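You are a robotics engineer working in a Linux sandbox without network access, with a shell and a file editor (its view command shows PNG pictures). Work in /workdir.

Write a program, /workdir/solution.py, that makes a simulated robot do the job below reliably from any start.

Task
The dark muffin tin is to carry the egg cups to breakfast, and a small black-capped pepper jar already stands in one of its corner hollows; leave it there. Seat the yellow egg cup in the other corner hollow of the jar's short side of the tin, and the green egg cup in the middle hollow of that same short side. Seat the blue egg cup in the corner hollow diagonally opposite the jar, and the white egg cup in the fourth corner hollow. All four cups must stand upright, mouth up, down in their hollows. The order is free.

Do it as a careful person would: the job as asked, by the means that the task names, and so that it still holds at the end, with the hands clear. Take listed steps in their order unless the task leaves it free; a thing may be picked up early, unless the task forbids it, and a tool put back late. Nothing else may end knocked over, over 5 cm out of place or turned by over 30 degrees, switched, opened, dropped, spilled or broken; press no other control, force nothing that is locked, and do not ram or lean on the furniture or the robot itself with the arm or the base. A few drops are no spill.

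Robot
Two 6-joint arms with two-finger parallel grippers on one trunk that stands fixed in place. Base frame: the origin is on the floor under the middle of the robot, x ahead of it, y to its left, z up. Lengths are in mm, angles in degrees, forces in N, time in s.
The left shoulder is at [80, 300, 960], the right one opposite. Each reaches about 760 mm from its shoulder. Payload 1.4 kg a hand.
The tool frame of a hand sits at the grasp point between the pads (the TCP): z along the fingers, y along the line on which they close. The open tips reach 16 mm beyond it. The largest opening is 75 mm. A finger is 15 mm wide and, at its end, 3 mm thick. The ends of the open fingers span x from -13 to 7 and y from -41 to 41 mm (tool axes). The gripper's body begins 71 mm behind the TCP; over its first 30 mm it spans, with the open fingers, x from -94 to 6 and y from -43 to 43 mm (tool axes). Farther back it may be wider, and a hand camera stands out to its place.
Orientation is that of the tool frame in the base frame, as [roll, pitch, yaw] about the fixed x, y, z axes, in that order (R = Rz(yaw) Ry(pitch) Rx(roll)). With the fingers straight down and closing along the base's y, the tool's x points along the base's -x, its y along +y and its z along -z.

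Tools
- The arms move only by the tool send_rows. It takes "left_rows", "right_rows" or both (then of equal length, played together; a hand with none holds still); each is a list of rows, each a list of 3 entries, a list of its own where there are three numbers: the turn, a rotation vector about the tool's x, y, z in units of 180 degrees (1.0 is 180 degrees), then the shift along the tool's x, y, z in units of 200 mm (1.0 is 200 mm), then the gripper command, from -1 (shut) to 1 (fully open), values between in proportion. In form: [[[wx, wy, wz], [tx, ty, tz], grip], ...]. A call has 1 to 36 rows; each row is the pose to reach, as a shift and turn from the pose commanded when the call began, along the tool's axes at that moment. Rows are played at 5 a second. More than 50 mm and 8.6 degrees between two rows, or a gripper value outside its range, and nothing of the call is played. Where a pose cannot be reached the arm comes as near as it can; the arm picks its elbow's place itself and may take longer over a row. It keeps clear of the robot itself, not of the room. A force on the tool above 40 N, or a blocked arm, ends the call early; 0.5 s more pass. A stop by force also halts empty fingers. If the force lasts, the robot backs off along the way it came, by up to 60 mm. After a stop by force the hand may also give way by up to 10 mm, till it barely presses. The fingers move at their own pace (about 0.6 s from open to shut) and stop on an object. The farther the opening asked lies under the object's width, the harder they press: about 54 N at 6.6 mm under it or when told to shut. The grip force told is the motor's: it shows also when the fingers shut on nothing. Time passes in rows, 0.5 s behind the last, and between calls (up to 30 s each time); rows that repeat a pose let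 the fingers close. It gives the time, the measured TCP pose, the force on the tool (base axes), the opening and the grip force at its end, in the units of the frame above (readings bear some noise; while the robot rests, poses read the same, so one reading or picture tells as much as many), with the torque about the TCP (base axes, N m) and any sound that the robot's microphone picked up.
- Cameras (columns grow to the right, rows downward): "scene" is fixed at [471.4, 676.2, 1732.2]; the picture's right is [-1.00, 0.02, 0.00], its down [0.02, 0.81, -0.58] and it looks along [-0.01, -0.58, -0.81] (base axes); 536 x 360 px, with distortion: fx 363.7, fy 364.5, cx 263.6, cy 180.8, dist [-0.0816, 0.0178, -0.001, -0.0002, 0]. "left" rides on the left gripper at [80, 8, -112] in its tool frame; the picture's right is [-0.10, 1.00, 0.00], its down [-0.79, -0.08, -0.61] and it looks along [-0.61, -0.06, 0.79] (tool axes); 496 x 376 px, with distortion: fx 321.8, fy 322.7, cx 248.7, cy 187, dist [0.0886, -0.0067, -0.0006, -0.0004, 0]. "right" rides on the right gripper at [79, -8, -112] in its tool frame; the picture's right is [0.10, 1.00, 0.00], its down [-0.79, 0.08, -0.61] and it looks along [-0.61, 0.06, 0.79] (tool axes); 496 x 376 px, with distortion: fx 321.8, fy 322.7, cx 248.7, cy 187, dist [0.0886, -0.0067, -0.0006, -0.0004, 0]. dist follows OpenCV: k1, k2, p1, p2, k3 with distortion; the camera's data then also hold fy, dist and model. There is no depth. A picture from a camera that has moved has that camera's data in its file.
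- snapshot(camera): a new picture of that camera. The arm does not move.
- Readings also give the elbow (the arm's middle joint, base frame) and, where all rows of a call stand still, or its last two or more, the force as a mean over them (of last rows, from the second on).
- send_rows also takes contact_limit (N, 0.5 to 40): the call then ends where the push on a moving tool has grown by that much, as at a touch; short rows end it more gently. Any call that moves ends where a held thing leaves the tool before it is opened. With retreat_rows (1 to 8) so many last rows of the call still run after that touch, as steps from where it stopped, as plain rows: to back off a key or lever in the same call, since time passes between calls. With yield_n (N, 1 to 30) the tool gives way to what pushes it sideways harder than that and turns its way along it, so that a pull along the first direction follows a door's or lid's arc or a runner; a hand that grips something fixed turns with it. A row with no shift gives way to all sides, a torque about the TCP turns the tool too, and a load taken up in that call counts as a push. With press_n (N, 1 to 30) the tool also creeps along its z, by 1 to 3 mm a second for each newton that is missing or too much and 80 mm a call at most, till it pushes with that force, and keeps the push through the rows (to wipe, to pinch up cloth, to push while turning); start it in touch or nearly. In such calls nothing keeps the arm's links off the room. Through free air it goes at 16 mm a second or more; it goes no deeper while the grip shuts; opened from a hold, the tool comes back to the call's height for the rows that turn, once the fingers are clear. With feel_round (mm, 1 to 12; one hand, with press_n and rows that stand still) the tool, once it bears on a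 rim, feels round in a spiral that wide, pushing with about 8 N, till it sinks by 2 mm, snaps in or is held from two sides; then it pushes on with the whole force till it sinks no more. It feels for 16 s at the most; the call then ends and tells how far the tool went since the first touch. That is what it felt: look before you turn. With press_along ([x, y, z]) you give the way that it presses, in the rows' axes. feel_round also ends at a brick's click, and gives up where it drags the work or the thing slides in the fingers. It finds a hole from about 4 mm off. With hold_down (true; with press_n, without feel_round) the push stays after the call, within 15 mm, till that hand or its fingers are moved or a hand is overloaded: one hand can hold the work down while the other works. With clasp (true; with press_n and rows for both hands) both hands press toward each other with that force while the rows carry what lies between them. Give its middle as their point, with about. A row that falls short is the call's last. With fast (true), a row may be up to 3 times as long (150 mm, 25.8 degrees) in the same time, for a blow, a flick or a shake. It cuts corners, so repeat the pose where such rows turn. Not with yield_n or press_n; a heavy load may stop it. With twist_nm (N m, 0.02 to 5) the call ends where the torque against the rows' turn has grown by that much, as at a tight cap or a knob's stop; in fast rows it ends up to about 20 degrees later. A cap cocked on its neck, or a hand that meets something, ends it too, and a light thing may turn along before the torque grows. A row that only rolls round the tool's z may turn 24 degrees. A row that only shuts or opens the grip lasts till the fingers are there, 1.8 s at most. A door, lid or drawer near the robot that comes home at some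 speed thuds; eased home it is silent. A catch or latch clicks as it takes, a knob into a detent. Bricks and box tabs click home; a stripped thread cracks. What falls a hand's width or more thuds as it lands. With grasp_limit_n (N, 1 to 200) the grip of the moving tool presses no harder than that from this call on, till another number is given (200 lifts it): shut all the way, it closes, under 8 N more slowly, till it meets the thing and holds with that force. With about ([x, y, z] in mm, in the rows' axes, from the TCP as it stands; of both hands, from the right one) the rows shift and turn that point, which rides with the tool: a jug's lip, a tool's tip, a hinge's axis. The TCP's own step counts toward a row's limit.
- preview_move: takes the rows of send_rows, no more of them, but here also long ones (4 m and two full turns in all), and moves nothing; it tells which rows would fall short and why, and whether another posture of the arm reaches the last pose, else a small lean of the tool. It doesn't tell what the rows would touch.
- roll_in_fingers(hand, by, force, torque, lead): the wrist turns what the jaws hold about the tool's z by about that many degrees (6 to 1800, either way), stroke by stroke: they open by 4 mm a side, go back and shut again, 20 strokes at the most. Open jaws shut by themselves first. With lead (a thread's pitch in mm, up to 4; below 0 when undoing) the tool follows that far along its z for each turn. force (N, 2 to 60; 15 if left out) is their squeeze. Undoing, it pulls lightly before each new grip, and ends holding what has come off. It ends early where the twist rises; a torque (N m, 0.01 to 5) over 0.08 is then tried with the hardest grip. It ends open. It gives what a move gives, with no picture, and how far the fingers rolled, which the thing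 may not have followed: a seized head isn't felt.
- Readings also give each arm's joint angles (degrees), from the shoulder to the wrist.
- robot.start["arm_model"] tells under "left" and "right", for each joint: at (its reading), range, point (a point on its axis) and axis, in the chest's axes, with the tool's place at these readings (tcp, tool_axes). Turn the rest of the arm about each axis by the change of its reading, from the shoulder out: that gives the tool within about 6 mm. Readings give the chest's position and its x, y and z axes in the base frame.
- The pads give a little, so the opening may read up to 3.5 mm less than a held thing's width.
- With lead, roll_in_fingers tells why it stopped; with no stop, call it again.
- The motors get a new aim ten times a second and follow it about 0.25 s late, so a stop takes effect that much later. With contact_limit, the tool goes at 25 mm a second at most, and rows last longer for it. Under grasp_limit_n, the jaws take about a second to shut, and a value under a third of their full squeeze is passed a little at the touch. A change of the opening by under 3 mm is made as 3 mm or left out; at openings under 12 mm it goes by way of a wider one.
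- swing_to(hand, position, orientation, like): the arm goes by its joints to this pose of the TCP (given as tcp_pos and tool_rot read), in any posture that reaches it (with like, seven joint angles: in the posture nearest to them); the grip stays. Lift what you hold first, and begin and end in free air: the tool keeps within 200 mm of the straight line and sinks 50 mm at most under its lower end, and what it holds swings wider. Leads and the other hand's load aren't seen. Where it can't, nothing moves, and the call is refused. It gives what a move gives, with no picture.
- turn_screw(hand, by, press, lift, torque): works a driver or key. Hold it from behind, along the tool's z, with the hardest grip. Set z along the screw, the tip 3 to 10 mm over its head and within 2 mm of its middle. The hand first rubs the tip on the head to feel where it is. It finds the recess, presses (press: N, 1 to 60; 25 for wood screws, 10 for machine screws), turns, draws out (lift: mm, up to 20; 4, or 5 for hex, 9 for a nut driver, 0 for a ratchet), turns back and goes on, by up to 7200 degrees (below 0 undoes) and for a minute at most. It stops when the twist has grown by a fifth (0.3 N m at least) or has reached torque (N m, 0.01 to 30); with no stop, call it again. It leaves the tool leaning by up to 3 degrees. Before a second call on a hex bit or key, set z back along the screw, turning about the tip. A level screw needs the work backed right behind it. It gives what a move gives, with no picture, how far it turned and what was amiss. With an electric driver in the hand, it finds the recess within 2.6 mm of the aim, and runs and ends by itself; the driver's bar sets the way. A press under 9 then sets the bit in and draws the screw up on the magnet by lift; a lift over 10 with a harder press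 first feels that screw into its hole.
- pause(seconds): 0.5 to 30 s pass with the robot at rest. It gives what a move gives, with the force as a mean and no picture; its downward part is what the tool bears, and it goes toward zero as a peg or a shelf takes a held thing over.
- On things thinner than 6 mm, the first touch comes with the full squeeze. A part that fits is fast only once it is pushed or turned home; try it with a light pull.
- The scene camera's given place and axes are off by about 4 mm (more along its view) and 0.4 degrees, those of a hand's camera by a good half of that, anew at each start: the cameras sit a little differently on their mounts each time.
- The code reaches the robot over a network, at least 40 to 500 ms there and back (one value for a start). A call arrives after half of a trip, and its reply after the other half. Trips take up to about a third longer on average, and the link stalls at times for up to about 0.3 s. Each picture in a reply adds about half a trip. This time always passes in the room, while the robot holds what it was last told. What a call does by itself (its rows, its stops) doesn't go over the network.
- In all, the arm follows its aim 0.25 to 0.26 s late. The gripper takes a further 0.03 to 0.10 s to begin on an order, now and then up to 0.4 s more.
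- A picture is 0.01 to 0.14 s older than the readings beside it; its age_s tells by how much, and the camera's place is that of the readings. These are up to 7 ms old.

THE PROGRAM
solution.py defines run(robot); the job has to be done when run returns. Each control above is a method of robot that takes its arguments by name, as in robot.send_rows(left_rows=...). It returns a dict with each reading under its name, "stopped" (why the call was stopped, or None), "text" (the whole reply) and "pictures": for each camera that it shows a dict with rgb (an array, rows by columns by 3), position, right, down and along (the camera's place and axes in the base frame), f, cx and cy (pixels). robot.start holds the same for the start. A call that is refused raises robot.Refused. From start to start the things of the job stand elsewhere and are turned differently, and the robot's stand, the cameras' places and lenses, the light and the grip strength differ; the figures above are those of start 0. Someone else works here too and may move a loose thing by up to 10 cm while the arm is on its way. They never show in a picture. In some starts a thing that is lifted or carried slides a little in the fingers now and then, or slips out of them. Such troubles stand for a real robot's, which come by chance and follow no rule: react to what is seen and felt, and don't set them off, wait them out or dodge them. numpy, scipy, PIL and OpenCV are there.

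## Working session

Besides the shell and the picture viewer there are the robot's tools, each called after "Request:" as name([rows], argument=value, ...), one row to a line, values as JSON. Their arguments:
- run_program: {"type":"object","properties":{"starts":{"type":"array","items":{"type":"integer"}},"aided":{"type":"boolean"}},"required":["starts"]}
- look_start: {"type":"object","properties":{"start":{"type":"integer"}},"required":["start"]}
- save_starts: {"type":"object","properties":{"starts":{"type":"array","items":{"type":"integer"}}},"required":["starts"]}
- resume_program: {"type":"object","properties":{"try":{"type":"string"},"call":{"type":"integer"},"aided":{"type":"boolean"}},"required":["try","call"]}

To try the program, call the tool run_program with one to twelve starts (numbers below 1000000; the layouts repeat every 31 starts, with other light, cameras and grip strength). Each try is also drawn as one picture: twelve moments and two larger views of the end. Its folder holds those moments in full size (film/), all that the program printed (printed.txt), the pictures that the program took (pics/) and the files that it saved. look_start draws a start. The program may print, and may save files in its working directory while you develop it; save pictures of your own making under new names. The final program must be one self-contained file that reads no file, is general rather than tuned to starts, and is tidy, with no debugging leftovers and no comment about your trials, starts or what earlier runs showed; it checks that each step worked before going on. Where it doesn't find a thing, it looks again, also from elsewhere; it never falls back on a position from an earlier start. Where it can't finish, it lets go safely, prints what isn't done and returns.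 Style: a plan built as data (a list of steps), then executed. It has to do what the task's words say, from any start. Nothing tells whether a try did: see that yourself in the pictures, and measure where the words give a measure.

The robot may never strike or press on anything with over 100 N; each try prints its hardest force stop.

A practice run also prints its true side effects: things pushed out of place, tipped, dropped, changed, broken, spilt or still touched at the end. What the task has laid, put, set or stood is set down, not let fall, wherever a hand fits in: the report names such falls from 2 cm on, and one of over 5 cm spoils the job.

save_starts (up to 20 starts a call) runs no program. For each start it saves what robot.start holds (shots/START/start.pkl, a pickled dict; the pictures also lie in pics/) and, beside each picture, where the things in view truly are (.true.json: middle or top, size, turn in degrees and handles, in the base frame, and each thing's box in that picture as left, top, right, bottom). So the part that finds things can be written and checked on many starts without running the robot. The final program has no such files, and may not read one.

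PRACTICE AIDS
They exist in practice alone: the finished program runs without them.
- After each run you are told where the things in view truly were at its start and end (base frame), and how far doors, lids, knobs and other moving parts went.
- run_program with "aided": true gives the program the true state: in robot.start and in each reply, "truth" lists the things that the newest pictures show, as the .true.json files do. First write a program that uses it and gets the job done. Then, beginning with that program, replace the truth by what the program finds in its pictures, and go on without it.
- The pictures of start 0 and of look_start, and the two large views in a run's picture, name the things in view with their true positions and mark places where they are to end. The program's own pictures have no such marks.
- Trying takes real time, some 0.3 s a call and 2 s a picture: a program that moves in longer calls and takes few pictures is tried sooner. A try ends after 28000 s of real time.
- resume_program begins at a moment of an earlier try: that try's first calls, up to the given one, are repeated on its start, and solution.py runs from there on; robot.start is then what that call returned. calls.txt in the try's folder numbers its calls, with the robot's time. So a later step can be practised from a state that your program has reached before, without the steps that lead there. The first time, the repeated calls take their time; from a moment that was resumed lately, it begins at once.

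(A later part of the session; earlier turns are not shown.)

View /workdir/view/ends.png

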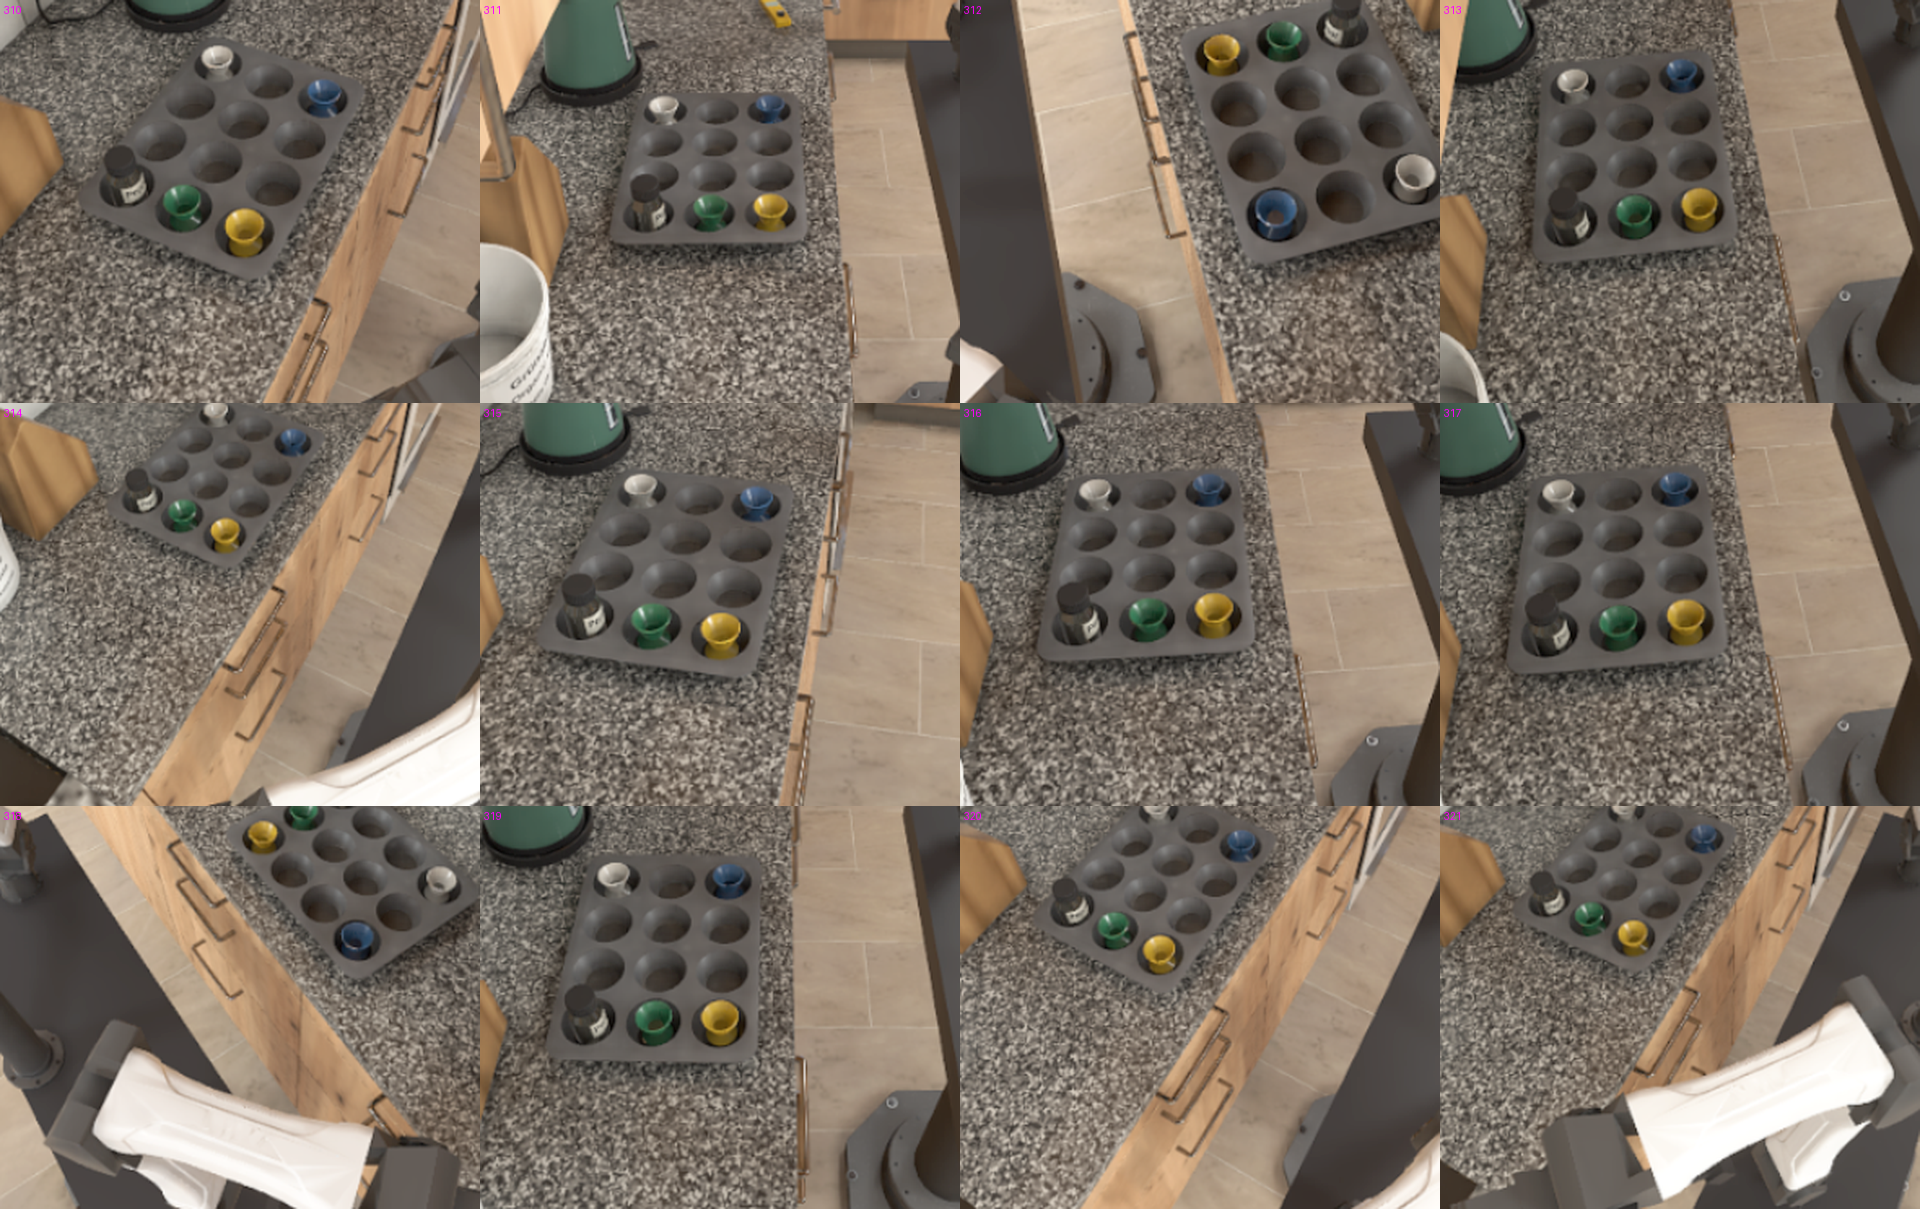

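Request:
run_program(starts=[322,323,324,325,326,327,328,329,330,331])

```text
start 322: the program ran to its end; ended at 188 s after 100 calls; force stops 0; side effects: none; picture: runs/018_start322/film.png
truly, at the start (base frame, mm): egg cup middle [464.0, -293.0, 917.0], turned 20.0 degrees; muffin tin top [643.0, -190.0, 899.0], turned -90.0 degrees; egg cup middle [589.0, 150.0, 917.0], turned 91.0 degrees; muffin tin top [560.0, 50.0, 899.0], turned -90.0 degrees; egg cup middle [487.0, 159.0, 917.0], turned 52.0 degrees; muffin tin top [477.0, 50.0, 899.0], turned -90.0 degrees; egg cup middle [663.0, -293.0, 917.0], turned 89.0 degrees; muffin tin top [477.0, -190.0, 899.0], turned -90.0 degrees; probe thermometer middle [502.0, -631.0, 904.0], turned -160.0 degrees; top utensil drawer middle [595.0, -455.0, 796.0], slid to 0.0 (shut 0.0, open 410.0); muffin tin middle [560.0, -70.0, 911.0], turned -90.0 degrees; top cutlery drawer middle [595.0, 125.0, 796.0], slid to 0.0 (shut 0.0, open 410.0); kettle switch middle [703.0, -388.0, 933.0], turned to 0.0 degrees (shut 0.0, open 14.0); pepper jar middle [643.0, 50.0, 941.0], turned -90.0 degrees; middle utensil drawer middle [570.0, -455.0, 588.0], slid to 0.0 (shut 0.0, open 410.0); middle cutlery drawer middle [570.0, 125.0, 588.0], slid to 0.0 (shut 0.0, open 410.0)
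truly, at the end (base frame, mm): egg cup middle [646.0, -190.0, 921.0], turned 30.0 degrees; muffin tin top [644.0, -190.0, 899.0], turned -90.0 degrees; egg cup middle [558.0, 50.0, 921.0], turned 81.0 degrees; muffin tin top [560.0, 50.0, 899.0], turned -90.0 degrees; egg cup middle [475.0, 50.0, 921.0], turned 41.0 degrees; muffin tin top [477.0, 50.0, 899.0], turned -90.0 degrees; egg cup middle [477.0, -190.0, 921.0], turned 104.0 degrees; muffin tin top [477.0, -190.0, 899.0], turned -90.0 degrees; thermometer button middle [466.0, -532.0, 917.0], slid to -0.0 (shut 0.0, open 5.0); probe thermometer middle [502.0, -631.0, 904.0], turned -160.0 degrees; cooker front left knob middle [380.0, -820.0, 857.0], turned to 180.0 degrees (shut 180.0, open 0.0)
truly, parts that move: top utensil drawer slides from 0 (shut) to 410 (open) mm: 0 at the start, 0 to 0 on the way, 0 at the end; top cutlery drawer slides from 0 (shut) to 410 (open) mm: 0 at the start, 0 to 0 on the way, 0 at the end; kettle switch turns from 0 (shut) to 14 (open) degrees: 0 at the start, 0 to 0 on the way, 0 at the end; middle utensil drawer slides from 0 (shut) to 410 (open) mm: 0 at the start, 0 to 0 on the way, 0 at the end; middle cutlery drawer slides from 0 (shut) to 410 (open) mm: 0 at the start, 0 to 0 on the way, 0 at the end; cooker front left knob turns from 180 (shut) to 0 (open) degrees: 180 at the start, 180 to 180 on the way, 180 at the end; compost bucket handle turns from 0 (shut) to 170 (open) degrees: -0 at the start, -0 to -0 on the way, -0 at the end; thermometer button slides from 0 (shut) to 5 (open) mm: -0 at the start, -0 to -0 on the way, -0 at the end
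All four cups are seated.

start 323: the program ran to its end; ended at 154 s after 97 calls; force stops 0; side effects: none; picture: runs/018_start323/film.png
truly, at the start (base frame, mm): egg cup middle [509.0, -275.0, 917.0], turned 4.0 degrees; muffin tin top [643.0, -140.0, 899.0], turned -90.0 degrees; egg cup middle [612.0, 203.0, 917.0], turned 112.0 degrees; muffin tin top [560.0, 100.0, 899.0], turned -90.0 degrees; egg cup middle [539.0, 232.0, 917.0], turned 128.0 degrees; muffin tin top [477.0, 100.0, 899.0], turned -90.0 degrees; egg cup middle [616.0, -244.0, 917.0], turned 104.0 degrees; muffin tin top [477.0, -140.0, 899.0], turned -90.0 degrees; probe thermometer middle [502.0, -581.0, 904.0], turned -160.0 degrees; top utensil drawer middle [595.0, -405.0, 796.0], slid to 0.0 (shut 0.0, open 410.0); top cutlery drawer middle [595.0, 175.0, 796.0], slid to 0.0 (shut 0.0, open 410.0); muffin tin middle [560.0, -20.0, 911.0], turned -90.0 degrees; pepper jar middle [643.0, 100.0, 941.0], turned -90.0 degrees; kettle switch middle [703.0, -338.0, 933.0], turned to 0.0 degrees (shut 0.0, open 14.0); middle utensil drawer middle [570.0, -405.0, 588.0], slid to 0.0 (shut 0.0, open 410.0); middle cutlery drawer middle [570.0, 175.0, 588.0], slid to 0.0 (shut 0.0, open 410.0)
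truly, at the end (base frame, mm): egg cup middle [644.0, -139.0, 921.0], turned 16.0 degrees; muffin tin top [643.0, -140.0, 899.0], turned -90.0 degrees; egg cup middle [559.0, 99.0, 921.0], turned 102.0 degrees; muffin tin top [560.0, 100.0, 899.0], turned -90.0 degrees; egg cup middle [475.0, 100.0, 921.0], turned 113.0 degrees; muffin tin top [477.0, 100.0, 899.0], turned -90.0 degrees; egg cup middle [475.0, -141.0, 921.0], turned 120.0 degrees; muffin tin top [477.0, -140.0, 899.0], turned -90.0 degrees; thermometer button middle [466.0, -482.0, 917.0], slid to -0.0 (shut 0.0, open 5.0); probe thermometer middle [502.0, -581.0, 904.0], turned -160.0 degrees; cooker front left knob middle [380.0, -770.0, 857.0], turned to 180.0 degrees (shut 180.0, open 0.0)
truly, parts that move: top utensil drawer slides from 0 (shut) to 410 (open) mm: 0 at the start, 0 to 0 on the way, 0 at the end; top cutlery drawer slides from 0 (shut) to 410 (open) mm: 0 at the start, 0 to 0 on the way, 0 at the end; kettle switch turns from 0 (shut) to 14 (open) degrees: 0 at the start, 0 to 0 on the way, 0 at the end; middle utensil drawer slides from 0 (shut) to 410 (open) mm: 0 at the start, 0 to 0 on the way, 0 at the end; middle cutlery drawer slides from 0 (shut) to 410 (open) mm: 0 at the start, 0 to 0 on the way, 0 at the end; cooker front left knob turns from 180 (shut) to 0 (open) degrees: 180 at the start, 180 to 180 on the way, 180 at the end; compost bucket handle turns from 0 (shut) to 170 (open) degrees: -0 at the start, -0 to -0 on the way, -0 at the end; kettle lid turns from 0 (shut) to 82 (open) degrees: -0 at the start, -0 to -0 on the way, -0 at the end
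All four cups are seated.

start 324: the program ran to its end; ended at 172 s after 102 calls; force stops 0; side effects: none; picture: runs/018_start324/film.png
truly, at the start (base frame, mm): egg cup middle [412.0, -186.0, 917.0], turned 17.0 degrees; muffin tin top [643.0, -90.0, 899.0], turned -90.0 degrees; egg cup middle [643.0, 273.0, 917.0], turned -154.0 degrees; muffin tin top [560.0, 150.0, 899.0], turned -90.0 degrees; egg cup middle [467.0, 249.0, 917.0], turned 91.0 degrees; muffin tin top [477.0, 150.0, 899.0], turned -90.0 degrees; egg cup middle [628.0, -215.0, 917.0], turned -98.0 degrees; muffin tin top [477.0, -90.0, 899.0], turned -90.0 degrees; probe thermometer middle [502.0, -531.0, 904.0], turned -160.0 degrees; top utensil drawer middle [595.0, -355.0, 796.0], slid to 0.0 (shut 0.0, open 410.0); top cutlery drawer middle [595.0, 225.0, 796.0], slid to 0.0 (shut 0.0, open 410.0); muffin tin middle [560.0, 30.0, 911.0], turned -90.0 degrees; pepper jar middle [643.0, 150.0, 941.0], turned -90.0 degrees; kettle switch middle [703.0, -288.0, 933.0], turned to 0.0 degrees (shut 0.0, open 14.0); middle utensil drawer middle [570.0, -355.0, 588.0], slid to 0.0 (shut 0.0, open 410.0); middle cutlery drawer middle [570.0, 225.0, 588.0], slid to 0.0 (shut 0.0, open 410.0)
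truly, at the end (base frame, mm): egg cup middle [645.0, -90.0, 921.0], turned 17.0 degrees; muffin tin top [643.0, -90.0, 899.0], turned -90.0 degrees; egg cup middle [558.0, 148.0, 921.0], turned -165.0 degrees; muffin tin top [560.0, 150.0, 899.0], turned -90.0 degrees; egg cup middle [475.0, 149.0, 921.0], turned 82.0 degrees; muffin tin top [477.0, 150.0, 899.0], turned -90.0 degrees; egg cup middle [477.0, -90.0, 921.0], turned -89.0 degrees; muffin tin top [477.0, -90.0, 899.0], turned -90.0 degrees; probe thermometer middle [502.0, -531.0, 904.0], turned -160.0 degrees; cooker front left knob middle [380.0, -720.0, 857.0], turned to 180.0 degrees (shut 180.0, open 0.0); cooker back left knob middle [380.0, -824.0, 857.0], turned to 180.0 degrees (shut 180.0, open 0.0)
truly, parts that move: top utensil drawer slides from 0 (shut) to 410 (open) mm: 0 at the start, 0 to 0 on the way, 0 at the end; top cutlery drawer slides from 0 (shut) to 410 (open) mm: 0 at the start, 0 to 0 on the way, 0 at the end; kettle switch turns from 0 (shut) to 14 (open) degrees: 0 at the start, 0 to 0 on the way, 0 at the end; middle utensil drawer slides from 0 (shut) to 410 (open) mm: 0 at the start, 0 to 0 on the way, 0 at the end; middle cutlery drawer slides from 0 (shut) to 410 (open) mm: 0 at the start, 0 to 0 on the way, 0 at the end; cooker back left knob turns from 180 (shut) to 0 (open) degrees: 180 at the start, 180 to 180 on the way, 180 at the end; cooker front left knob turns from 180 (shut) to 0 (open) degrees: 180 at the start, 180 to 180 on the way, 180 at the end; compost bucket handle turns from 0 (shut) to 170 (open) degrees: -0 at the start, -0 to -0 on the way, -0 at the end
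All four cups are seated.

start 325: the program ran to its end; ended at 162 s after 100 calls; force stops 0; side effects: none; picture: runs/018_start325/film.png
truly, at the start (base frame, mm): egg cup middle [469.0, -303.0, 917.0], turned 111.0 degrees; muffin tin top [643.0, -190.0, 899.0], turned -90.0 degrees; egg cup middle [653.0, 150.0, 917.0], turned -45.0 degrees; muffin tin top [560.0, 50.0, 899.0], turned -90.0 degrees; egg cup middle [461.0, 167.0, 917.0], turned 9.0 degrees; muffin tin top [477.0, 50.0, 899.0], turned -90.0 degrees; egg cup middle [567.0, -300.0, 917.0], turned 149.0 degrees; muffin tin top [477.0, -190.0, 899.0], turned -90.0 degrees; probe thermometer middle [502.0, -631.0, 904.0], turned -160.0 degrees; top utensil drawer middle [595.0, -455.0, 796.0], slid to 0.0 (shut 0.0, open 410.0); muffin tin middle [560.0, -70.0, 911.0], turned -90.0 degrees; top cutlery drawer middle [595.0, 125.0, 796.0], slid to 0.0 (shut 0.0, open 410.0); kettle switch middle [703.0, -388.0, 933.0], turned to 0.0 degrees (shut 0.0, open 14.0); pepper jar middle [643.0, 50.0, 941.0], turned -90.0 degrees; middle utensil drawer middle [570.0, -455.0, 588.0], slid to 0.0 (shut 0.0, open 410.0); middle cutlery drawer middle [570.0, 125.0, 588.0], slid to 0.0 (shut 0.0, open 410.0)
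truly, at the end (base frame, mm): egg cup middle [643.0, -189.0, 921.0], turned 122.0 degrees; muffin tin top [643.0, -190.0, 899.0], turned -90.0 degrees; egg cup middle [558.0, 51.0, 921.0], turned -55.0 degrees; muffin tin top [560.0, 50.0, 899.0], turned -90.0 degrees; egg cup middle [476.0, 52.0, 921.0], turned -1.0 degrees; muffin tin top [477.0, 51.0, 899.0], turned -90.0 degrees; egg cup middle [476.0, -189.0, 921.0], turned 164.0 degrees; muffin tin top [476.0, -189.0, 899.0], turned -90.0 degrees; thermometer button middle [466.0, -532.0, 917.0], slid to -0.0 (shut 0.0, open 5.0); probe thermometer middle [502.0, -631.0, 904.0], turned -160.0 degrees; cooker front left knob middle [380.0, -820.0, 857.0], turned to 180.0 degrees (shut 180.0, open 0.0)
truly, parts that move: top utensil drawer slides from 0 (shut) to 410 (open) mm: 0 at the start, 0 to 0 on the way, 0 at the end; top cutlery drawer slides from 0 (shut) to 410 (open) mm: 0 at the start, 0 to 0 on the way, 0 at the end; kettle switch turns from 0 (shut) to 14 (open) degrees: 0 at the start, 0 to 0 on the way, 0 at the end; middle utensil drawer slides from 0 (shut) to 410 (open) mm: 0 at the start, 0 to 0 on the way, 0 at the end; middle cutlery drawer slides from 0 (shut) to 410 (open) mm: 0 at the start, 0 to 0 on the way, 0 at the end; cooker front left knob turns from 180 (shut) to 0 (open) degrees: 180 at the start, 180 to 180 on the way, 180 at the end; compost bucket handle turns from 0 (shut) to 170 (open) degrees: -0 at the start, -0 to -0 on the way, -0 at the end; kettle lid turns from 0 (shut) to 82 (open) degrees: -0 at the start, -0 to -0 on the way, -0 at the end
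All four cups are seated.

start 326: the program ran to its end; ended at 158 s after 104 calls; force stops 0; side effects: none; picture: runs/018_start326/film.png
truly, at the start (base frame, mm): egg cup middle [463.0, -301.0, 917.0], turned -154.0 degrees; muffin tin top [643.0, -190.0, 899.0], turned -90.0 degrees; egg cup middle [650.0, 174.0, 917.0], turned 127.0 degrees; muffin tin top [560.0, 50.0, 899.0], turned -90.0 degrees; egg cup middle [438.0, 156.0, 917.0], turned 107.0 degrees; muffin tin top [477.0, 50.0, 899.0], turned -90.0 degrees; egg cup middle [665.0, -306.0, 917.0], turned 114.0 degrees; muffin tin top [477.0, -190.0, 899.0], turned -90.0 degrees; probe thermometer middle [502.0, -631.0, 904.0], turned -160.0 degrees; top utensil drawer middle [595.0, -455.0, 796.0], slid to 0.0 (shut 0.0, open 410.0); muffin tin middle [560.0, -70.0, 911.0], turned -90.0 degrees; top cutlery drawer middle [595.0, 125.0, 796.0], slid to 0.0 (shut 0.0, open 410.0); sink plug middle [550.0, 550.0, 713.0], turned -90.0 degrees; kettle switch middle [703.0, -388.0, 933.0], turned to 0.0 degrees (shut 0.0, open 14.0); pepper jar middle [643.0, 50.0, 941.0], turned -90.0 degrees; middle utensil drawer middle [570.0, -455.0, 588.0], slid to 0.0 (shut 0.0, open 410.0)
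truly, at the end (base frame, mm): egg cup middle [645.0, -190.0, 921.0], turned -144.0 degrees; muffin tin top [643.0, -190.0, 899.0], turned -90.0 degrees; egg cup middle [558.0, 50.0, 921.0], turned 112.0 degrees; muffin tin top [560.0, 50.0, 899.0], turned -90.0 degrees; egg cup middle [476.0, 50.0, 921.0], turned 93.0 degrees; muffin tin top [477.0, 50.0, 899.0], turned -90.0 degrees; egg cup middle [476.0, -189.0, 921.0], turned 135.0 degrees; muffin tin top [476.0, -190.0, 899.0], turned -90.0 degrees; thermometer button middle [466.0, -532.0, 917.0], slid to -0.0 (shut 0.0, open 5.0); probe thermometer middle [502.0, -631.0, 904.0], turned -160.0 degrees; cooker front left knob middle [380.0, -820.0, 857.0], turned to 180.0 degrees (shut 180.0, open 0.0)
truly, parts that move: top utensil drawer slides from 0 (shut) to 410 (open) mm: 0 at the start, 0 to 0 on the way, 0 at the end; top cutlery drawer slides from 0 (shut) to 410 (open) mm: 0 at the start, 0 to 0 on the way, 0 at the end; kettle switch turns from 0 (shut) to 14 (open) degrees: 0 at the start, 0 to 0 on the way, 0 at the end; middle utensil drawer slides from 0 (shut) to 410 (open) mm: 0 at the start, 0 to 0 on the way, 0 at the end; cooker front left knob turns from 180 (shut) to 0 (open) degrees: 180 at the start, 180 to 180 on the way, 180 at the end; compost bucket handle turns from 0 (shut) to 170 (open) degrees: -0 at the start, -0 to -0 on the way, -0 at the end; middle cutlery drawer slides from 0 (shut) to 410 (open) mm: 0 at the start, 0 to 0 on the way, 0 at the end; thermometer button slides from 0 (shut) to 5 (open) mm: -0 at the start, -0 to -0 on the way, -0 at the end
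All four cups are seated.

start 327: the program ran to its end; ended at 285 s after 135 calls; force stops 0; side effects: none; picture: runs/018_start327/film.png
truly, at the start (base frame, mm): egg cup middle [453.0, -237.0, 917.0], turned -159.0 degrees; muffin tin top [643.0, -140.0, 899.0], turned -90.0 degrees; egg cup middle [631.0, 208.0, 917.0], turned -72.0 degrees; muffin tin top [560.0, 100.0, 899.0], turned -90.0 degrees; egg cup middle [543.0, 234.0, 917.0], turned 178.0 degrees; muffin tin top [477.0, 100.0, 899.0], turned -90.0 degrees; egg cup middle [673.0, -243.0, 917.0], turned -178.0 degrees; muffin tin top [477.0, -140.0, 899.0], turned -90.0 degrees; probe thermometer middle [502.0, -581.0, 904.0], turned -160.0 degrees; top utensil drawer middle [595.0, -405.0, 796.0], slid to 0.0 (shut 0.0, open 410.0); top cutlery drawer middle [595.0, 175.0, 796.0], slid to 0.0 (shut 0.0, open 410.0); muffin tin middle [560.0, -20.0, 911.0], turned -90.0 degrees; pepper jar middle [643.0, 100.0, 941.0], turned -90.0 degrees; kettle switch middle [703.0, -338.0, 933.0], turned to 0.0 degrees (shut 0.0, open 14.0); middle utensil drawer middle [570.0, -405.0, 588.0], slid to 0.0 (shut 0.0, open 410.0); middle cutlery drawer middle [570.0, 175.0, 588.0], slid to 0.0 (shut 0.0, open 410.0)
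truly, at the end (base frame, mm): egg cup middle [645.0, -139.0, 921.0], turned -167.0 degrees; muffin tin top [643.0, -140.0, 899.0], turned -90.0 degrees; egg cup middle [560.0, 100.0, 928.0], turned -64.0 degrees; muffin tin top [560.0, 100.0, 899.0], turned -90.0 degrees; egg cup middle [475.0, 101.0, 921.0], turned 158.0 degrees; muffin tin top [477.0, 100.0, 899.0], turned -90.0 degrees; egg cup middle [476.0, -139.0, 921.0], turned -160.0 degrees; muffin tin top [476.0, -140.0, 899.0], turned -90.0 degrees; thermometer button middle [466.0, -482.0, 917.0], slid to -0.0 (shut 0.0, open 5.0); probe thermometer middle [502.0, -581.0, 904.0], turned -160.0 degrees; cooker front left knob middle [380.0, -770.0, 857.0], turned to 180.0 degrees (shut 180.0, open 0.0)
truly, parts that move: top utensil drawer slides from 0 (shut) to 410 (open) mm: 0 at the start, 0 to 0 on the way, 0 at the end; top cutlery drawer slides from 0 (shut) to 410 (open) mm: 0 at the start, 0 to 0 on the way, 0 at the end; kettle switch turns from 0 (shut) to 14 (open) degrees: 0 at the start, 0 to 0 on the way, 0 at the end; middle utensil drawer slides from 0 (shut) to 410 (open) mm: 0 at the start, 0 to 0 on the way, 0 at the end; middle cutlery drawer slides from 0 (shut) to 410 (open) mm: 0 at the start, 0 to 0 on the way, 0 at the end; cooker front left knob turns from 180 (shut) to 0 (open) degrees: 180 at the start, 180 to 180 on the way, 180 at the end; compost bucket handle turns from 0 (shut) to 170 (open) degrees: -0 at the start, -0 to -0 on the way, -0 at the end; kettle lid turns from 0 (shut) to 82 (open) degrees: -0 at the start, -0 to -0 on the way, -0 at the end
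seat the yellow cup: the left arm stopped in row 5 (left hand): the held thing left the tool; the commanded pose is now the measured one
seat the green cup: the green cup is not as it was
seat the green cup: the left arm stopped in row 13 (left hand): the held thing left the tool; the commanded pose is now the measured one
seat the green cup: no hand can take the cup as it lies
seat the green cup: the tin is not where it was
seat the green cup: no hand can take the cup as it lies
seat the green cup: no hand can take the cup as it lies
seat the green cup: no hand can take the cup as it lies
seat the green cup: no hand can take the cup as it lies
seat the green cup: no hand can take the cup as it lies
seat the green cup: no hand can take the cup as it lies
Not done, these cups are not seated: green

start 328: the program ran to its end; ended at 187 s after 107 calls; force stops 0; side effects: none; picture: runs/018_start328/film.png
truly, at the start (base frame, mm): egg cup middle [379.0, -187.0, 917.0], turned 93.0 degrees; muffin tin top [593.0, -90.0, 899.0], turned -90.0 degrees; egg cup middle [607.0, 269.0, 917.0], turned -162.0 degrees; muffin tin top [510.0, 150.0, 899.0], turned -90.0 degrees; egg cup middle [417.0, 271.0, 917.0], turned 79.0 degrees; muffin tin top [427.0, 150.0, 899.0], turned -90.0 degrees; egg cup middle [575.0, -192.0, 917.0], turned 83.0 degrees; muffin tin top [427.0, -90.0, 899.0], turned -90.0 degrees; probe thermometer middle [452.0, -531.0, 904.0], turned -160.0 degrees; top utensil drawer middle [545.0, -355.0, 796.0], slid to 0.0 (shut 0.0, open 410.0); top cutlery drawer middle [545.0, 225.0, 796.0], slid to 0.0 (shut 0.0, open 410.0); middle utensil drawer middle [520.0, -355.0, 588.0], slid to 0.0 (shut 0.0, open 410.0);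 kettle switch middle [653.0, -288.0, 933.0], turned to 0.0 degrees (shut 0.0, open 14.0); pepper jar middle [593.0, 150.0, 941.0], turned -90.0 degrees; middle cutlery drawer middle [520.0, 225.0, 588.0], slid to 0.0 (shut 0.0, open 410.0); muffin tin middle [510.0, 30.0, 911.0], turned -90.0 degrees
truly, at the end (base frame, mm): egg cup middle [595.0, -89.0, 921.0], turned 92.0 degrees; muffin tin top [593.0, -90.0, 899.0], turned -90.0 degrees; egg cup middle [508.0, 150.0, 921.0], turned 177.0 degrees; muffin tin top [510.0, 150.0, 899.0], turned -90.0 degrees; egg cup middle [426.0, 149.0, 921.0], turned 56.0 degrees; muffin tin top [426.0, 150.0, 899.0], turned -90.0 degrees; egg cup middle [427.0, -91.0, 921.0], turned 103.0 degrees; muffin tin top [427.0, -90.0, 899.0], turned -90.0 degrees; thermometer button middle [416.0, -432.0, 917.0], slid to -0.0 (shut 0.0, open 5.0); probe thermometer middle [452.0, -531.0, 904.0], turned -160.0 degrees; cooker front left knob middle [330.0, -720.0, 857.0], turned to 180.0 degrees (shut 180.0, open 0.0); cooker back left knob middle [330.0, -824.0, 857.0], turned to 180.0 degrees (shut 180.0, open 0.0)
truly, parts that move: top utensil drawer slides from 0 (shut) to 410 (open) mm: 0 at the start, 0 to 0 on the way, 0 at the end; top cutlery drawer slides from 0 (shut) to 410 (open) mm: 0 at the start, 0 to 0 on the way, 0 at the end; middle utensil drawer slides from 0 (shut) to 410 (open) mm: 0 at the start, 0 to 0 on the way, 0 at the end; kettle switch turns from 0 (shut) to 14 (open) degrees: 0 at the start, 0 to 0 on the way, 0 at the end; middle cutlery drawer slides from 0 (shut) to 410 (open) mm: 0 at the start, 0 to 0 on the way, 0 at the end; cooker front left knob turns from 180 (shut) to 0 (open) degrees: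 180 at the start, 180 to 180 on the way, 180 at the end; cooker back left knob turns from 180 (shut) to 0 (open) degrees: 180 at the start, 180 to 180 on the way, 180 at the end; compost bucket handle turns from 0 (shut) to 170 (open) degrees: -0 at the start, -0 to -0 on the way, -0 at the end
seat the yellow cup: the yellow cup is not as it was
All four cups are seated.

start 329: the program ran to its end; ended at 172 s after 101 calls; force stops 0; side effects: none; picture: runs/018_start329/film.png
truly, at the start (base frame, mm): egg cup middle [445.0, -241.0, 917.0], turned 133.0 degrees; muffin tin top [643.0, -140.0, 899.0], turned -90.0 degrees; egg cup middle [512.0, 202.0, 917.0], turned 12.0 degrees; muffin tin top [560.0, 100.0, 899.0], turned -90.0 degrees; egg cup middle [435.0, 198.0, 917.0], turned 88.0 degrees; muffin tin top [477.0, 100.0, 899.0], turned -90.0 degrees; egg cup middle [622.0, -242.0, 917.0], turned -65.0 degrees; muffin tin top [477.0, -140.0, 899.0], turned -90.0 degrees; probe thermometer middle [502.0, -581.0, 904.0], turned -160.0 degrees; top utensil drawer middle [595.0, -405.0, 796.0], slid to 0.0 (shut 0.0, open 410.0); top cutlery drawer middle [595.0, 175.0, 796.0], slid to 0.0 (shut 0.0, open 410.0); muffin tin middle [560.0, -20.0, 911.0], turned -90.0 degrees; pepper jar middle [643.0, 100.0, 941.0], turned -90.0 degrees; kettle switch middle [703.0, -338.0, 933.0], turned to 0.0 degrees (shut 0.0, open 14.0); middle utensil drawer middle [570.0, -405.0, 588.0], slid to 0.0 (shut 0.0, open 410.0); middle cutlery drawer middle [570.0, 175.0, 588.0], slid to 0.0 (shut 0.0, open 410.0)
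truly, at the end (base frame, mm): egg cup middle [645.0, -140.0, 921.0], turned 138.0 degrees; muffin tin top [643.0, -140.0, 899.0], turned -90.0 degrees; egg cup middle [561.0, 100.0, 921.0], turned 1.0 degrees; muffin tin top [560.0, 100.0, 899.0], turned -90.0 degrees; egg cup middle [476.0, 100.0, 921.0], turned 78.0 degrees; muffin tin top [477.0, 100.0, 899.0], turned -90.0 degrees; egg cup middle [475.0, -140.0, 921.0], turned -48.0 degrees; muffin tin top [477.0, -140.0, 899.0], turned -90.0 degrees; thermometer button middle [466.0, -482.0, 917.0], slid to -0.0 (shut 0.0, open 5.0); probe thermometer middle [502.0, -581.0, 904.0], turned -160.0 degrees; cooker front left knob middle [380.0, -770.0, 857.0], turned to 180.0 degrees (shut 180.0, open 0.0)
truly, parts that move: top utensil drawer slides from 0 (shut) to 410 (open) mm: 0 at the start, 0 to 0 on the way, 0 at the end; top cutlery drawer slides from 0 (shut) to 410 (open) mm: 0 at the start, 0 to 0 on the way, 0 at the end; kettle switch turns from 0 (shut) to 14 (open) degrees: 0 at the start, 0 to 0 on the way, 0 at the end; middle utensil drawer slides from 0 (shut) to 410 (open) mm: 0 at the start, 0 to 0 on the way, 0 at the end; middle cutlery drawer slides from 0 (shut) to 410 (open) mm: 0 at the start, 0 to 0 on the way, 0 at the end; cooker front left knob turns from 180 (shut) to 0 (open) degrees: 180 at the start, 180 to 180 on the way, 180 at the end; kettle lid turns from 0 (shut) to 82 (open) degrees: -0 at the start, -0 to -0 on the way, -0 at the end; thermometer button slides from 0 (shut) to 5 (open) mm: -0 at the start, -0 to -0 on the way, -0 at the end
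All four cups are seated.

start 330: the program ran to its end; ended at 171 s after 102 calls; force stops 0; side effects: none; picture: runs/018_start330/film.png
truly, at the start (base frame, mm): egg cup middle [500.0, -220.0, 917.0], turned -90.0 degrees; muffin tin top [643.0, -90.0, 899.0], turned -90.0 degrees; egg cup middle [590.0, 289.0, 917.0], turned 71.0 degrees; muffin tin top [560.0, 150.0, 899.0], turned -90.0 degrees; egg cup middle [517.0, 272.0, 917.0], turned 140.0 degrees; muffin tin top [477.0, 150.0, 899.0], turned -90.0 degrees; egg cup middle [577.0, -219.0, 917.0], turned 20.0 degrees; muffin tin top [477.0, -90.0, 899.0], turned -90.0 degrees; probe thermometer middle [502.0, -531.0, 904.0], turned -160.0 degrees; top utensil drawer middle [595.0, -355.0, 796.0], slid to 0.0 (shut 0.0, open 410.0); top cutlery drawer middle [595.0, 225.0, 796.0], slid to 0.0 (shut 0.0, open 410.0); muffin tin middle [560.0, 30.0, 911.0], turned -90.0 degrees; pepper jar middle [643.0, 150.0, 941.0], turned -90.0 degrees; kettle switch middle [703.0, -288.0, 933.0], turned to 0.0 degrees (shut 0.0, open 14.0); middle utensil drawer middle [570.0, -355.0, 588.0], slid to 0.0 (shut 0.0, open 410.0); middle cutlery drawer middle [570.0, 225.0, 588.0], slid to 0.0 (shut 0.0, open 410.0)
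truly, at the end (base frame, mm): egg cup middle [645.0, -89.0, 921.0], turned -80.0 degrees; muffin tin top [644.0, -90.0, 899.0], turned -90.0 degrees; egg cup middle [559.0, 149.0, 921.0], turned 56.0 degrees; muffin tin top [560.0, 150.0, 899.0], turned -90.0 degrees; egg cup middle [476.0, 150.0, 921.0], turned 125.0 degrees; muffin tin top [476.0, 150.0, 899.0], turned -90.0 degrees; egg cup middle [475.0, -90.0, 921.0], turned 34.0 degrees; muffin tin top [477.0, -90.0, 899.0], turned -90.0 degrees; thermometer button middle [466.0, -432.0, 917.0], slid to -0.0 (shut 0.0, open 5.0); probe thermometer middle [502.0, -531.0, 904.0], turned -160.0 degrees; cooker front left knob middle [380.0, -720.0, 857.0], turned to 180.0 degrees (shut 180.0, open 0.0); cooker back left knob middle [380.0, -824.0, 857.0], turned to 180.0 degrees (shut 180.0, open 0.0)
truly, parts that move: top utensil drawer slides from 0 (shut) to 410 (open) mm: 0 at the start, 0 to 0 on the way, 0 at the end; top cutlery drawer slides from 0 (shut) to 410 (open) mm: 0 at the start, 0 to 0 on the way, 0 at the end; kettle switch turns from 0 (shut) to 14 (open) degrees: 0 at the start, 0 to 0 on the way, 0 at the end; middle utensil drawer slides from 0 (shut) to 410 (open) mm: 0 at the start, 0 to 0 on the way, 0 at the end; middle cutlery drawer slides from 0 (shut) to 410 (open) mm: 0 at the start, 0 to 0 on the way, 0 at the end; compost bucket handle turns from 0 (shut) to 170 (open) degrees: -0 at the start, -0 to -0 on the way, -0 at the end; kettle lid turns from 0 (shut) to 82 (open) degrees: -0 at the start, -0 to -0 on the way, -0 at the end; thermometer button slides from 0 (shut) to 5 (open) mm: -0 at the start, -0 to -0 on the way, -0 at the end
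All four cups are seated.

start 331: the program ran to its end; ended at 162 s after 110 calls; force stops 0; side effects: none; picture: runs/018_start331/film.png
truly, at the start (base frame, mm): egg cup middle [414.0, -318.0, 917.0], turned -34.0 degrees; muffin tin top [593.0, -190.0, 899.0], turned -90.0 degrees; egg cup middle [622.0, 162.0, 917.0], turned 56.0 degrees; muffin tin top [510.0, 50.0, 899.0], turned -90.0 degrees; egg cup middle [459.0, 157.0, 917.0], turned -137.0 degrees; egg cup middle [572.0, -303.0, 917.0], turned -56.0 degrees; muffin tin top [427.0, -190.0, 899.0], turned -90.0 degrees; probe thermometer middle [452.0, -631.0, 904.0], turned -160.0 degrees; top utensil drawer middle [545.0, -455.0, 796.0], slid to 0.0 (shut 0.0, open 410.0); top cutlery drawer middle [545.0, 125.0, 796.0], slid to 0.0 (shut 0.0, open 410.0); kettle switch middle [653.0, -388.0, 933.0], turned to 0.0 degrees (shut 0.0, open 14.0); pepper jar middle [593.0, 50.0, 941.0], turned -90.0 degrees; muffin tin middle [510.0, -70.0, 911.0], turned -90.0 degrees; middle utensil drawer middle [520.0, -455.0, 588.0], slid to 0.0 (shut 0.0, open 410.0); middle cutlery drawer middle [520.0, 125.0, 588.0], slid to 0.0 (shut 0.0, open 410.0)
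truly, at the end (base frame, mm): egg cup middle [595.0, -189.0, 921.0], turned -19.0 degrees; muffin tin top [593.0, -190.0, 899.0], turned -90.0 degrees; egg cup middle [509.0, 51.0, 921.0], turned 33.0 degrees; muffin tin top [510.0, 50.0, 899.0], turned -90.0 degrees; egg cup middle [426.0, 50.0, 921.0], turned -154.0 degrees; muffin tin top [427.0, 50.0, 899.0], turned -90.0 degrees; egg cup middle [428.0, -190.0, 921.0], turned -37.0 degrees; muffin tin top [427.0, -190.0, 899.0], turned -90.0 degrees; thermometer button middle [416.0, -532.0, 917.0], slid to -0.0 (shut 0.0, open 5.0); probe thermometer middle [452.0, -631.0, 904.0], turned -160.0 degrees; cooker front left knob middle [330.0, -820.0, 857.0], turned to 180.0 degrees (shut 180.0, open 0.0); top utensil drawer middle [545.0, -455.0, 796.0], slid to 0.0 (shut 0.0, open 410.0)
truly, parts that move: top utensil drawer slides from 0 (shut) to 410 (open) mm: 0 at the start, 0 to 0 on the way, 0 at the end; top cutlery drawer slides from 0 (shut) to 410 (open) mm: 0 at the start, 0 to 0 on the way, 0 at the end; kettle switch turns from 0 (shut) to 14 (open) degrees: 0 at the start, 0 to 0 on the way, 0 at the end; middle utensil drawer slides from 0 (shut) to 410 (open) mm: 0 at the start, 0 to 0 on the way, 0 at the end; middle cutlery drawer slides from 0 (shut) to 410 (open) mm: 0 at the start, 0 to 0 on the way, 0 at the end; cooker front left knob turns from 180 (shut) to 0 (open) degrees: 180 at the start, 180 to 180 on the way, 180 at the end; compost bucket handle turns from 0 (shut) to 170 (open) degrees: -0 at the start, -0 to -0 on the way, -0 at the end; thermometer button slides from 0 (shut) to 5 (open) mm: -0 at the start, -0 to -0 on the way, -0 at the end
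seat the white cup: the white cup has slid in the fingers
All four cups are seated.
```

View /workdir/runs/018_start327/film.png

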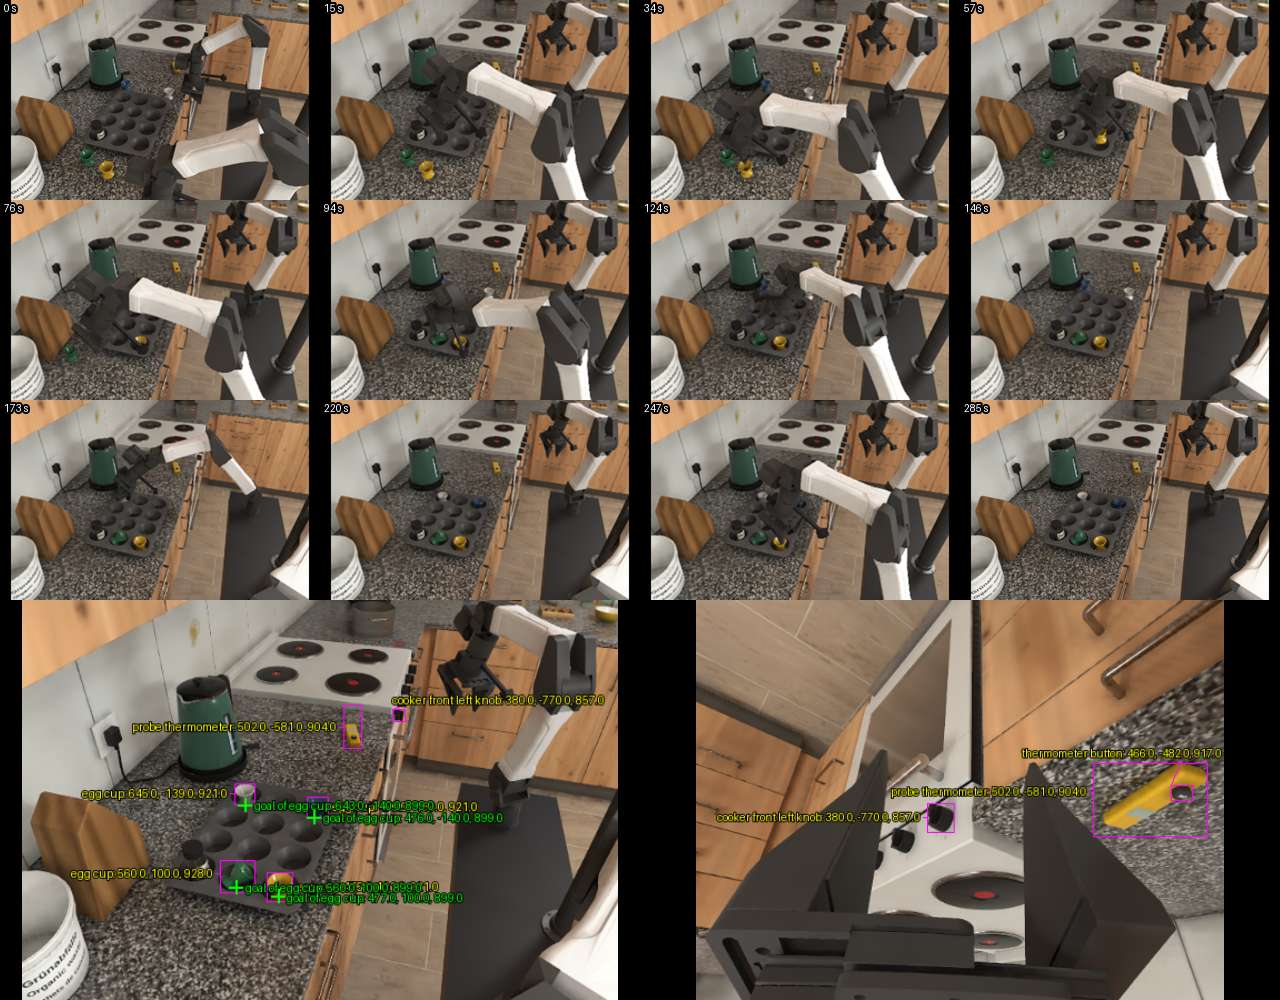

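```bash
cd /workdir && cut -c1-170 runs/018_start327/calls.txt | sed -n 1,140p; ls runs/018_start327/pics | wc -l
```

```text
1 4.5 s send_rows
2 9.0 s send_rows
3 9.3 s snapshot
4 14.2 s send_rows
5 14.5 s snapshot
6 19.1 s send_rows
7 19.4 s snapshot
8 21.9 s send_rows
9 24.1 s send_rows
10 24.4 s snapshot
11 26.2 s send_rows
12 26.4 s snapshot
13 28.4 s send_rows
14 28.6 s snapshot
15 31.3 s send_rows
16 34.0 s send_rows
17 35.5 s send_rows
18 38.0 s send_rows
19 39.4 s send_rows
20 39.6 s snapshot
21 43.0 s send_rows
22 43.3 s snapshot
23 45.4 s send_rows
24 45.6 s snapshot
25 47.5 s send_rows
26 47.8 s snapshot
27 50.5 s send_rows
28 52.3 s send_rows
29 52.5 s snapshot
30 56.6 s send_rows
31 56.9 s snapshot
32 58.6 s send_rows
33 60.6 s send_rows
34 60.8 s snapshot
35 62.7 s send_rows
36 64.1 s send_rows
37 66.0 s send_rows
38 66.3 s snapshot
39 68.9 s send_rows
40 70.2 s send_rows
41 70.5 s snapshot
42 73.5 s send_rows
43 73.8 s snapshot
44 76.2 s send_rows
45 76.5 s snapshot
46 79.6 s send_rows
47 79.9 s snapshot
48 81.9 s send_rows
49 82.2 s snapshot
50 84.0 s send_rows
51 84.2 s snapshot
52 86.8 s send_rows
53 88.6 s send_rows
54 90.0 s send_rows
55 90.3 s snapshot
56 94.5 s send_rows
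57 96.0 s send_rows
58 98.9 s send_rows
59 100.2 s send_rows
60 100.5 s snapshot
61 113.8 s send_rows
62 114.0 s snapshot
63 117.1 s send_rows
64 124.0 s send_rows
65 124.3 s snapshot
66 124.8 s snapshot
67 131.7 s send_rows
68 133.2 s send_rows
69 133.5 s snapshot
70 145.6 s send_rows
71 149.4 s send_rows
72 149.6 s snapshot
73 151.7 s send_rows
74 154.1 s send_rows
75 154.4 s snapshot
76 156.5 s send_rows
77 156.7 s snapshot
78 158.6 s send_rows
79 158.9 s snapshot
80 161.3 s send_rows
81 163.0 s send_rows
82 163.3 s snapshot
83 168.4 s send_rows
84 168.7 s snapshot
85 170.9 s send_rows
86 171.2 s snapshot
87 173.0 s send_rows
88 174.4 s send_rows
89 176.3 s send_rows
90 176.6 s snapshot
91 180.0 s send_rows
92 181.4 s send_rows
93 181.6 s snapshot
94 184.8 s send_rows
95 185.0 s snapshot
96 186.8 s send_rows
97 187.1 s snapshot
98 188.9 s send_rows
99 190.2 s send_rows
100 191.6 s send_rows
101 193.0 s send_rows
102 193.3 s snapshot
103 195.9 s send_rows
104 197.7 s send_rows
105 199.0 s send_rows
106 199.3 s snapshot
107 204.0 s send_rows
108 204.2 s snapshot
109 206.3 s send_rows
110 206.6 s snapshot
111 208.4 s send_rows
112 209.8 s send_rows
113 211.1 s send_rows
114 212.5 s send_rows
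115 214.5 s send_rows
116 214.7 s snapshot
117 219.5 s send_rows
118 219.8 s snapshot
119 224.4 s send_rows
120 226.7 s send_rows
121 226.9 s snapshot
122 231.6 s send_rows
123 236.0 s send_rows
124 236.3 s snapshot
125 238.3 s send_rows
126 238.6 s snapshot
127 247.1 s send_rows
128 247.3 s snapshot
129 255.9 s send_rows
130 256.1 s snapshot
131 264.5 s send_rows
132 264.7 s snapshot
133 273.1 s send_rows
134 273.4 s snapshot
135 284.8 s send_rows
106
```

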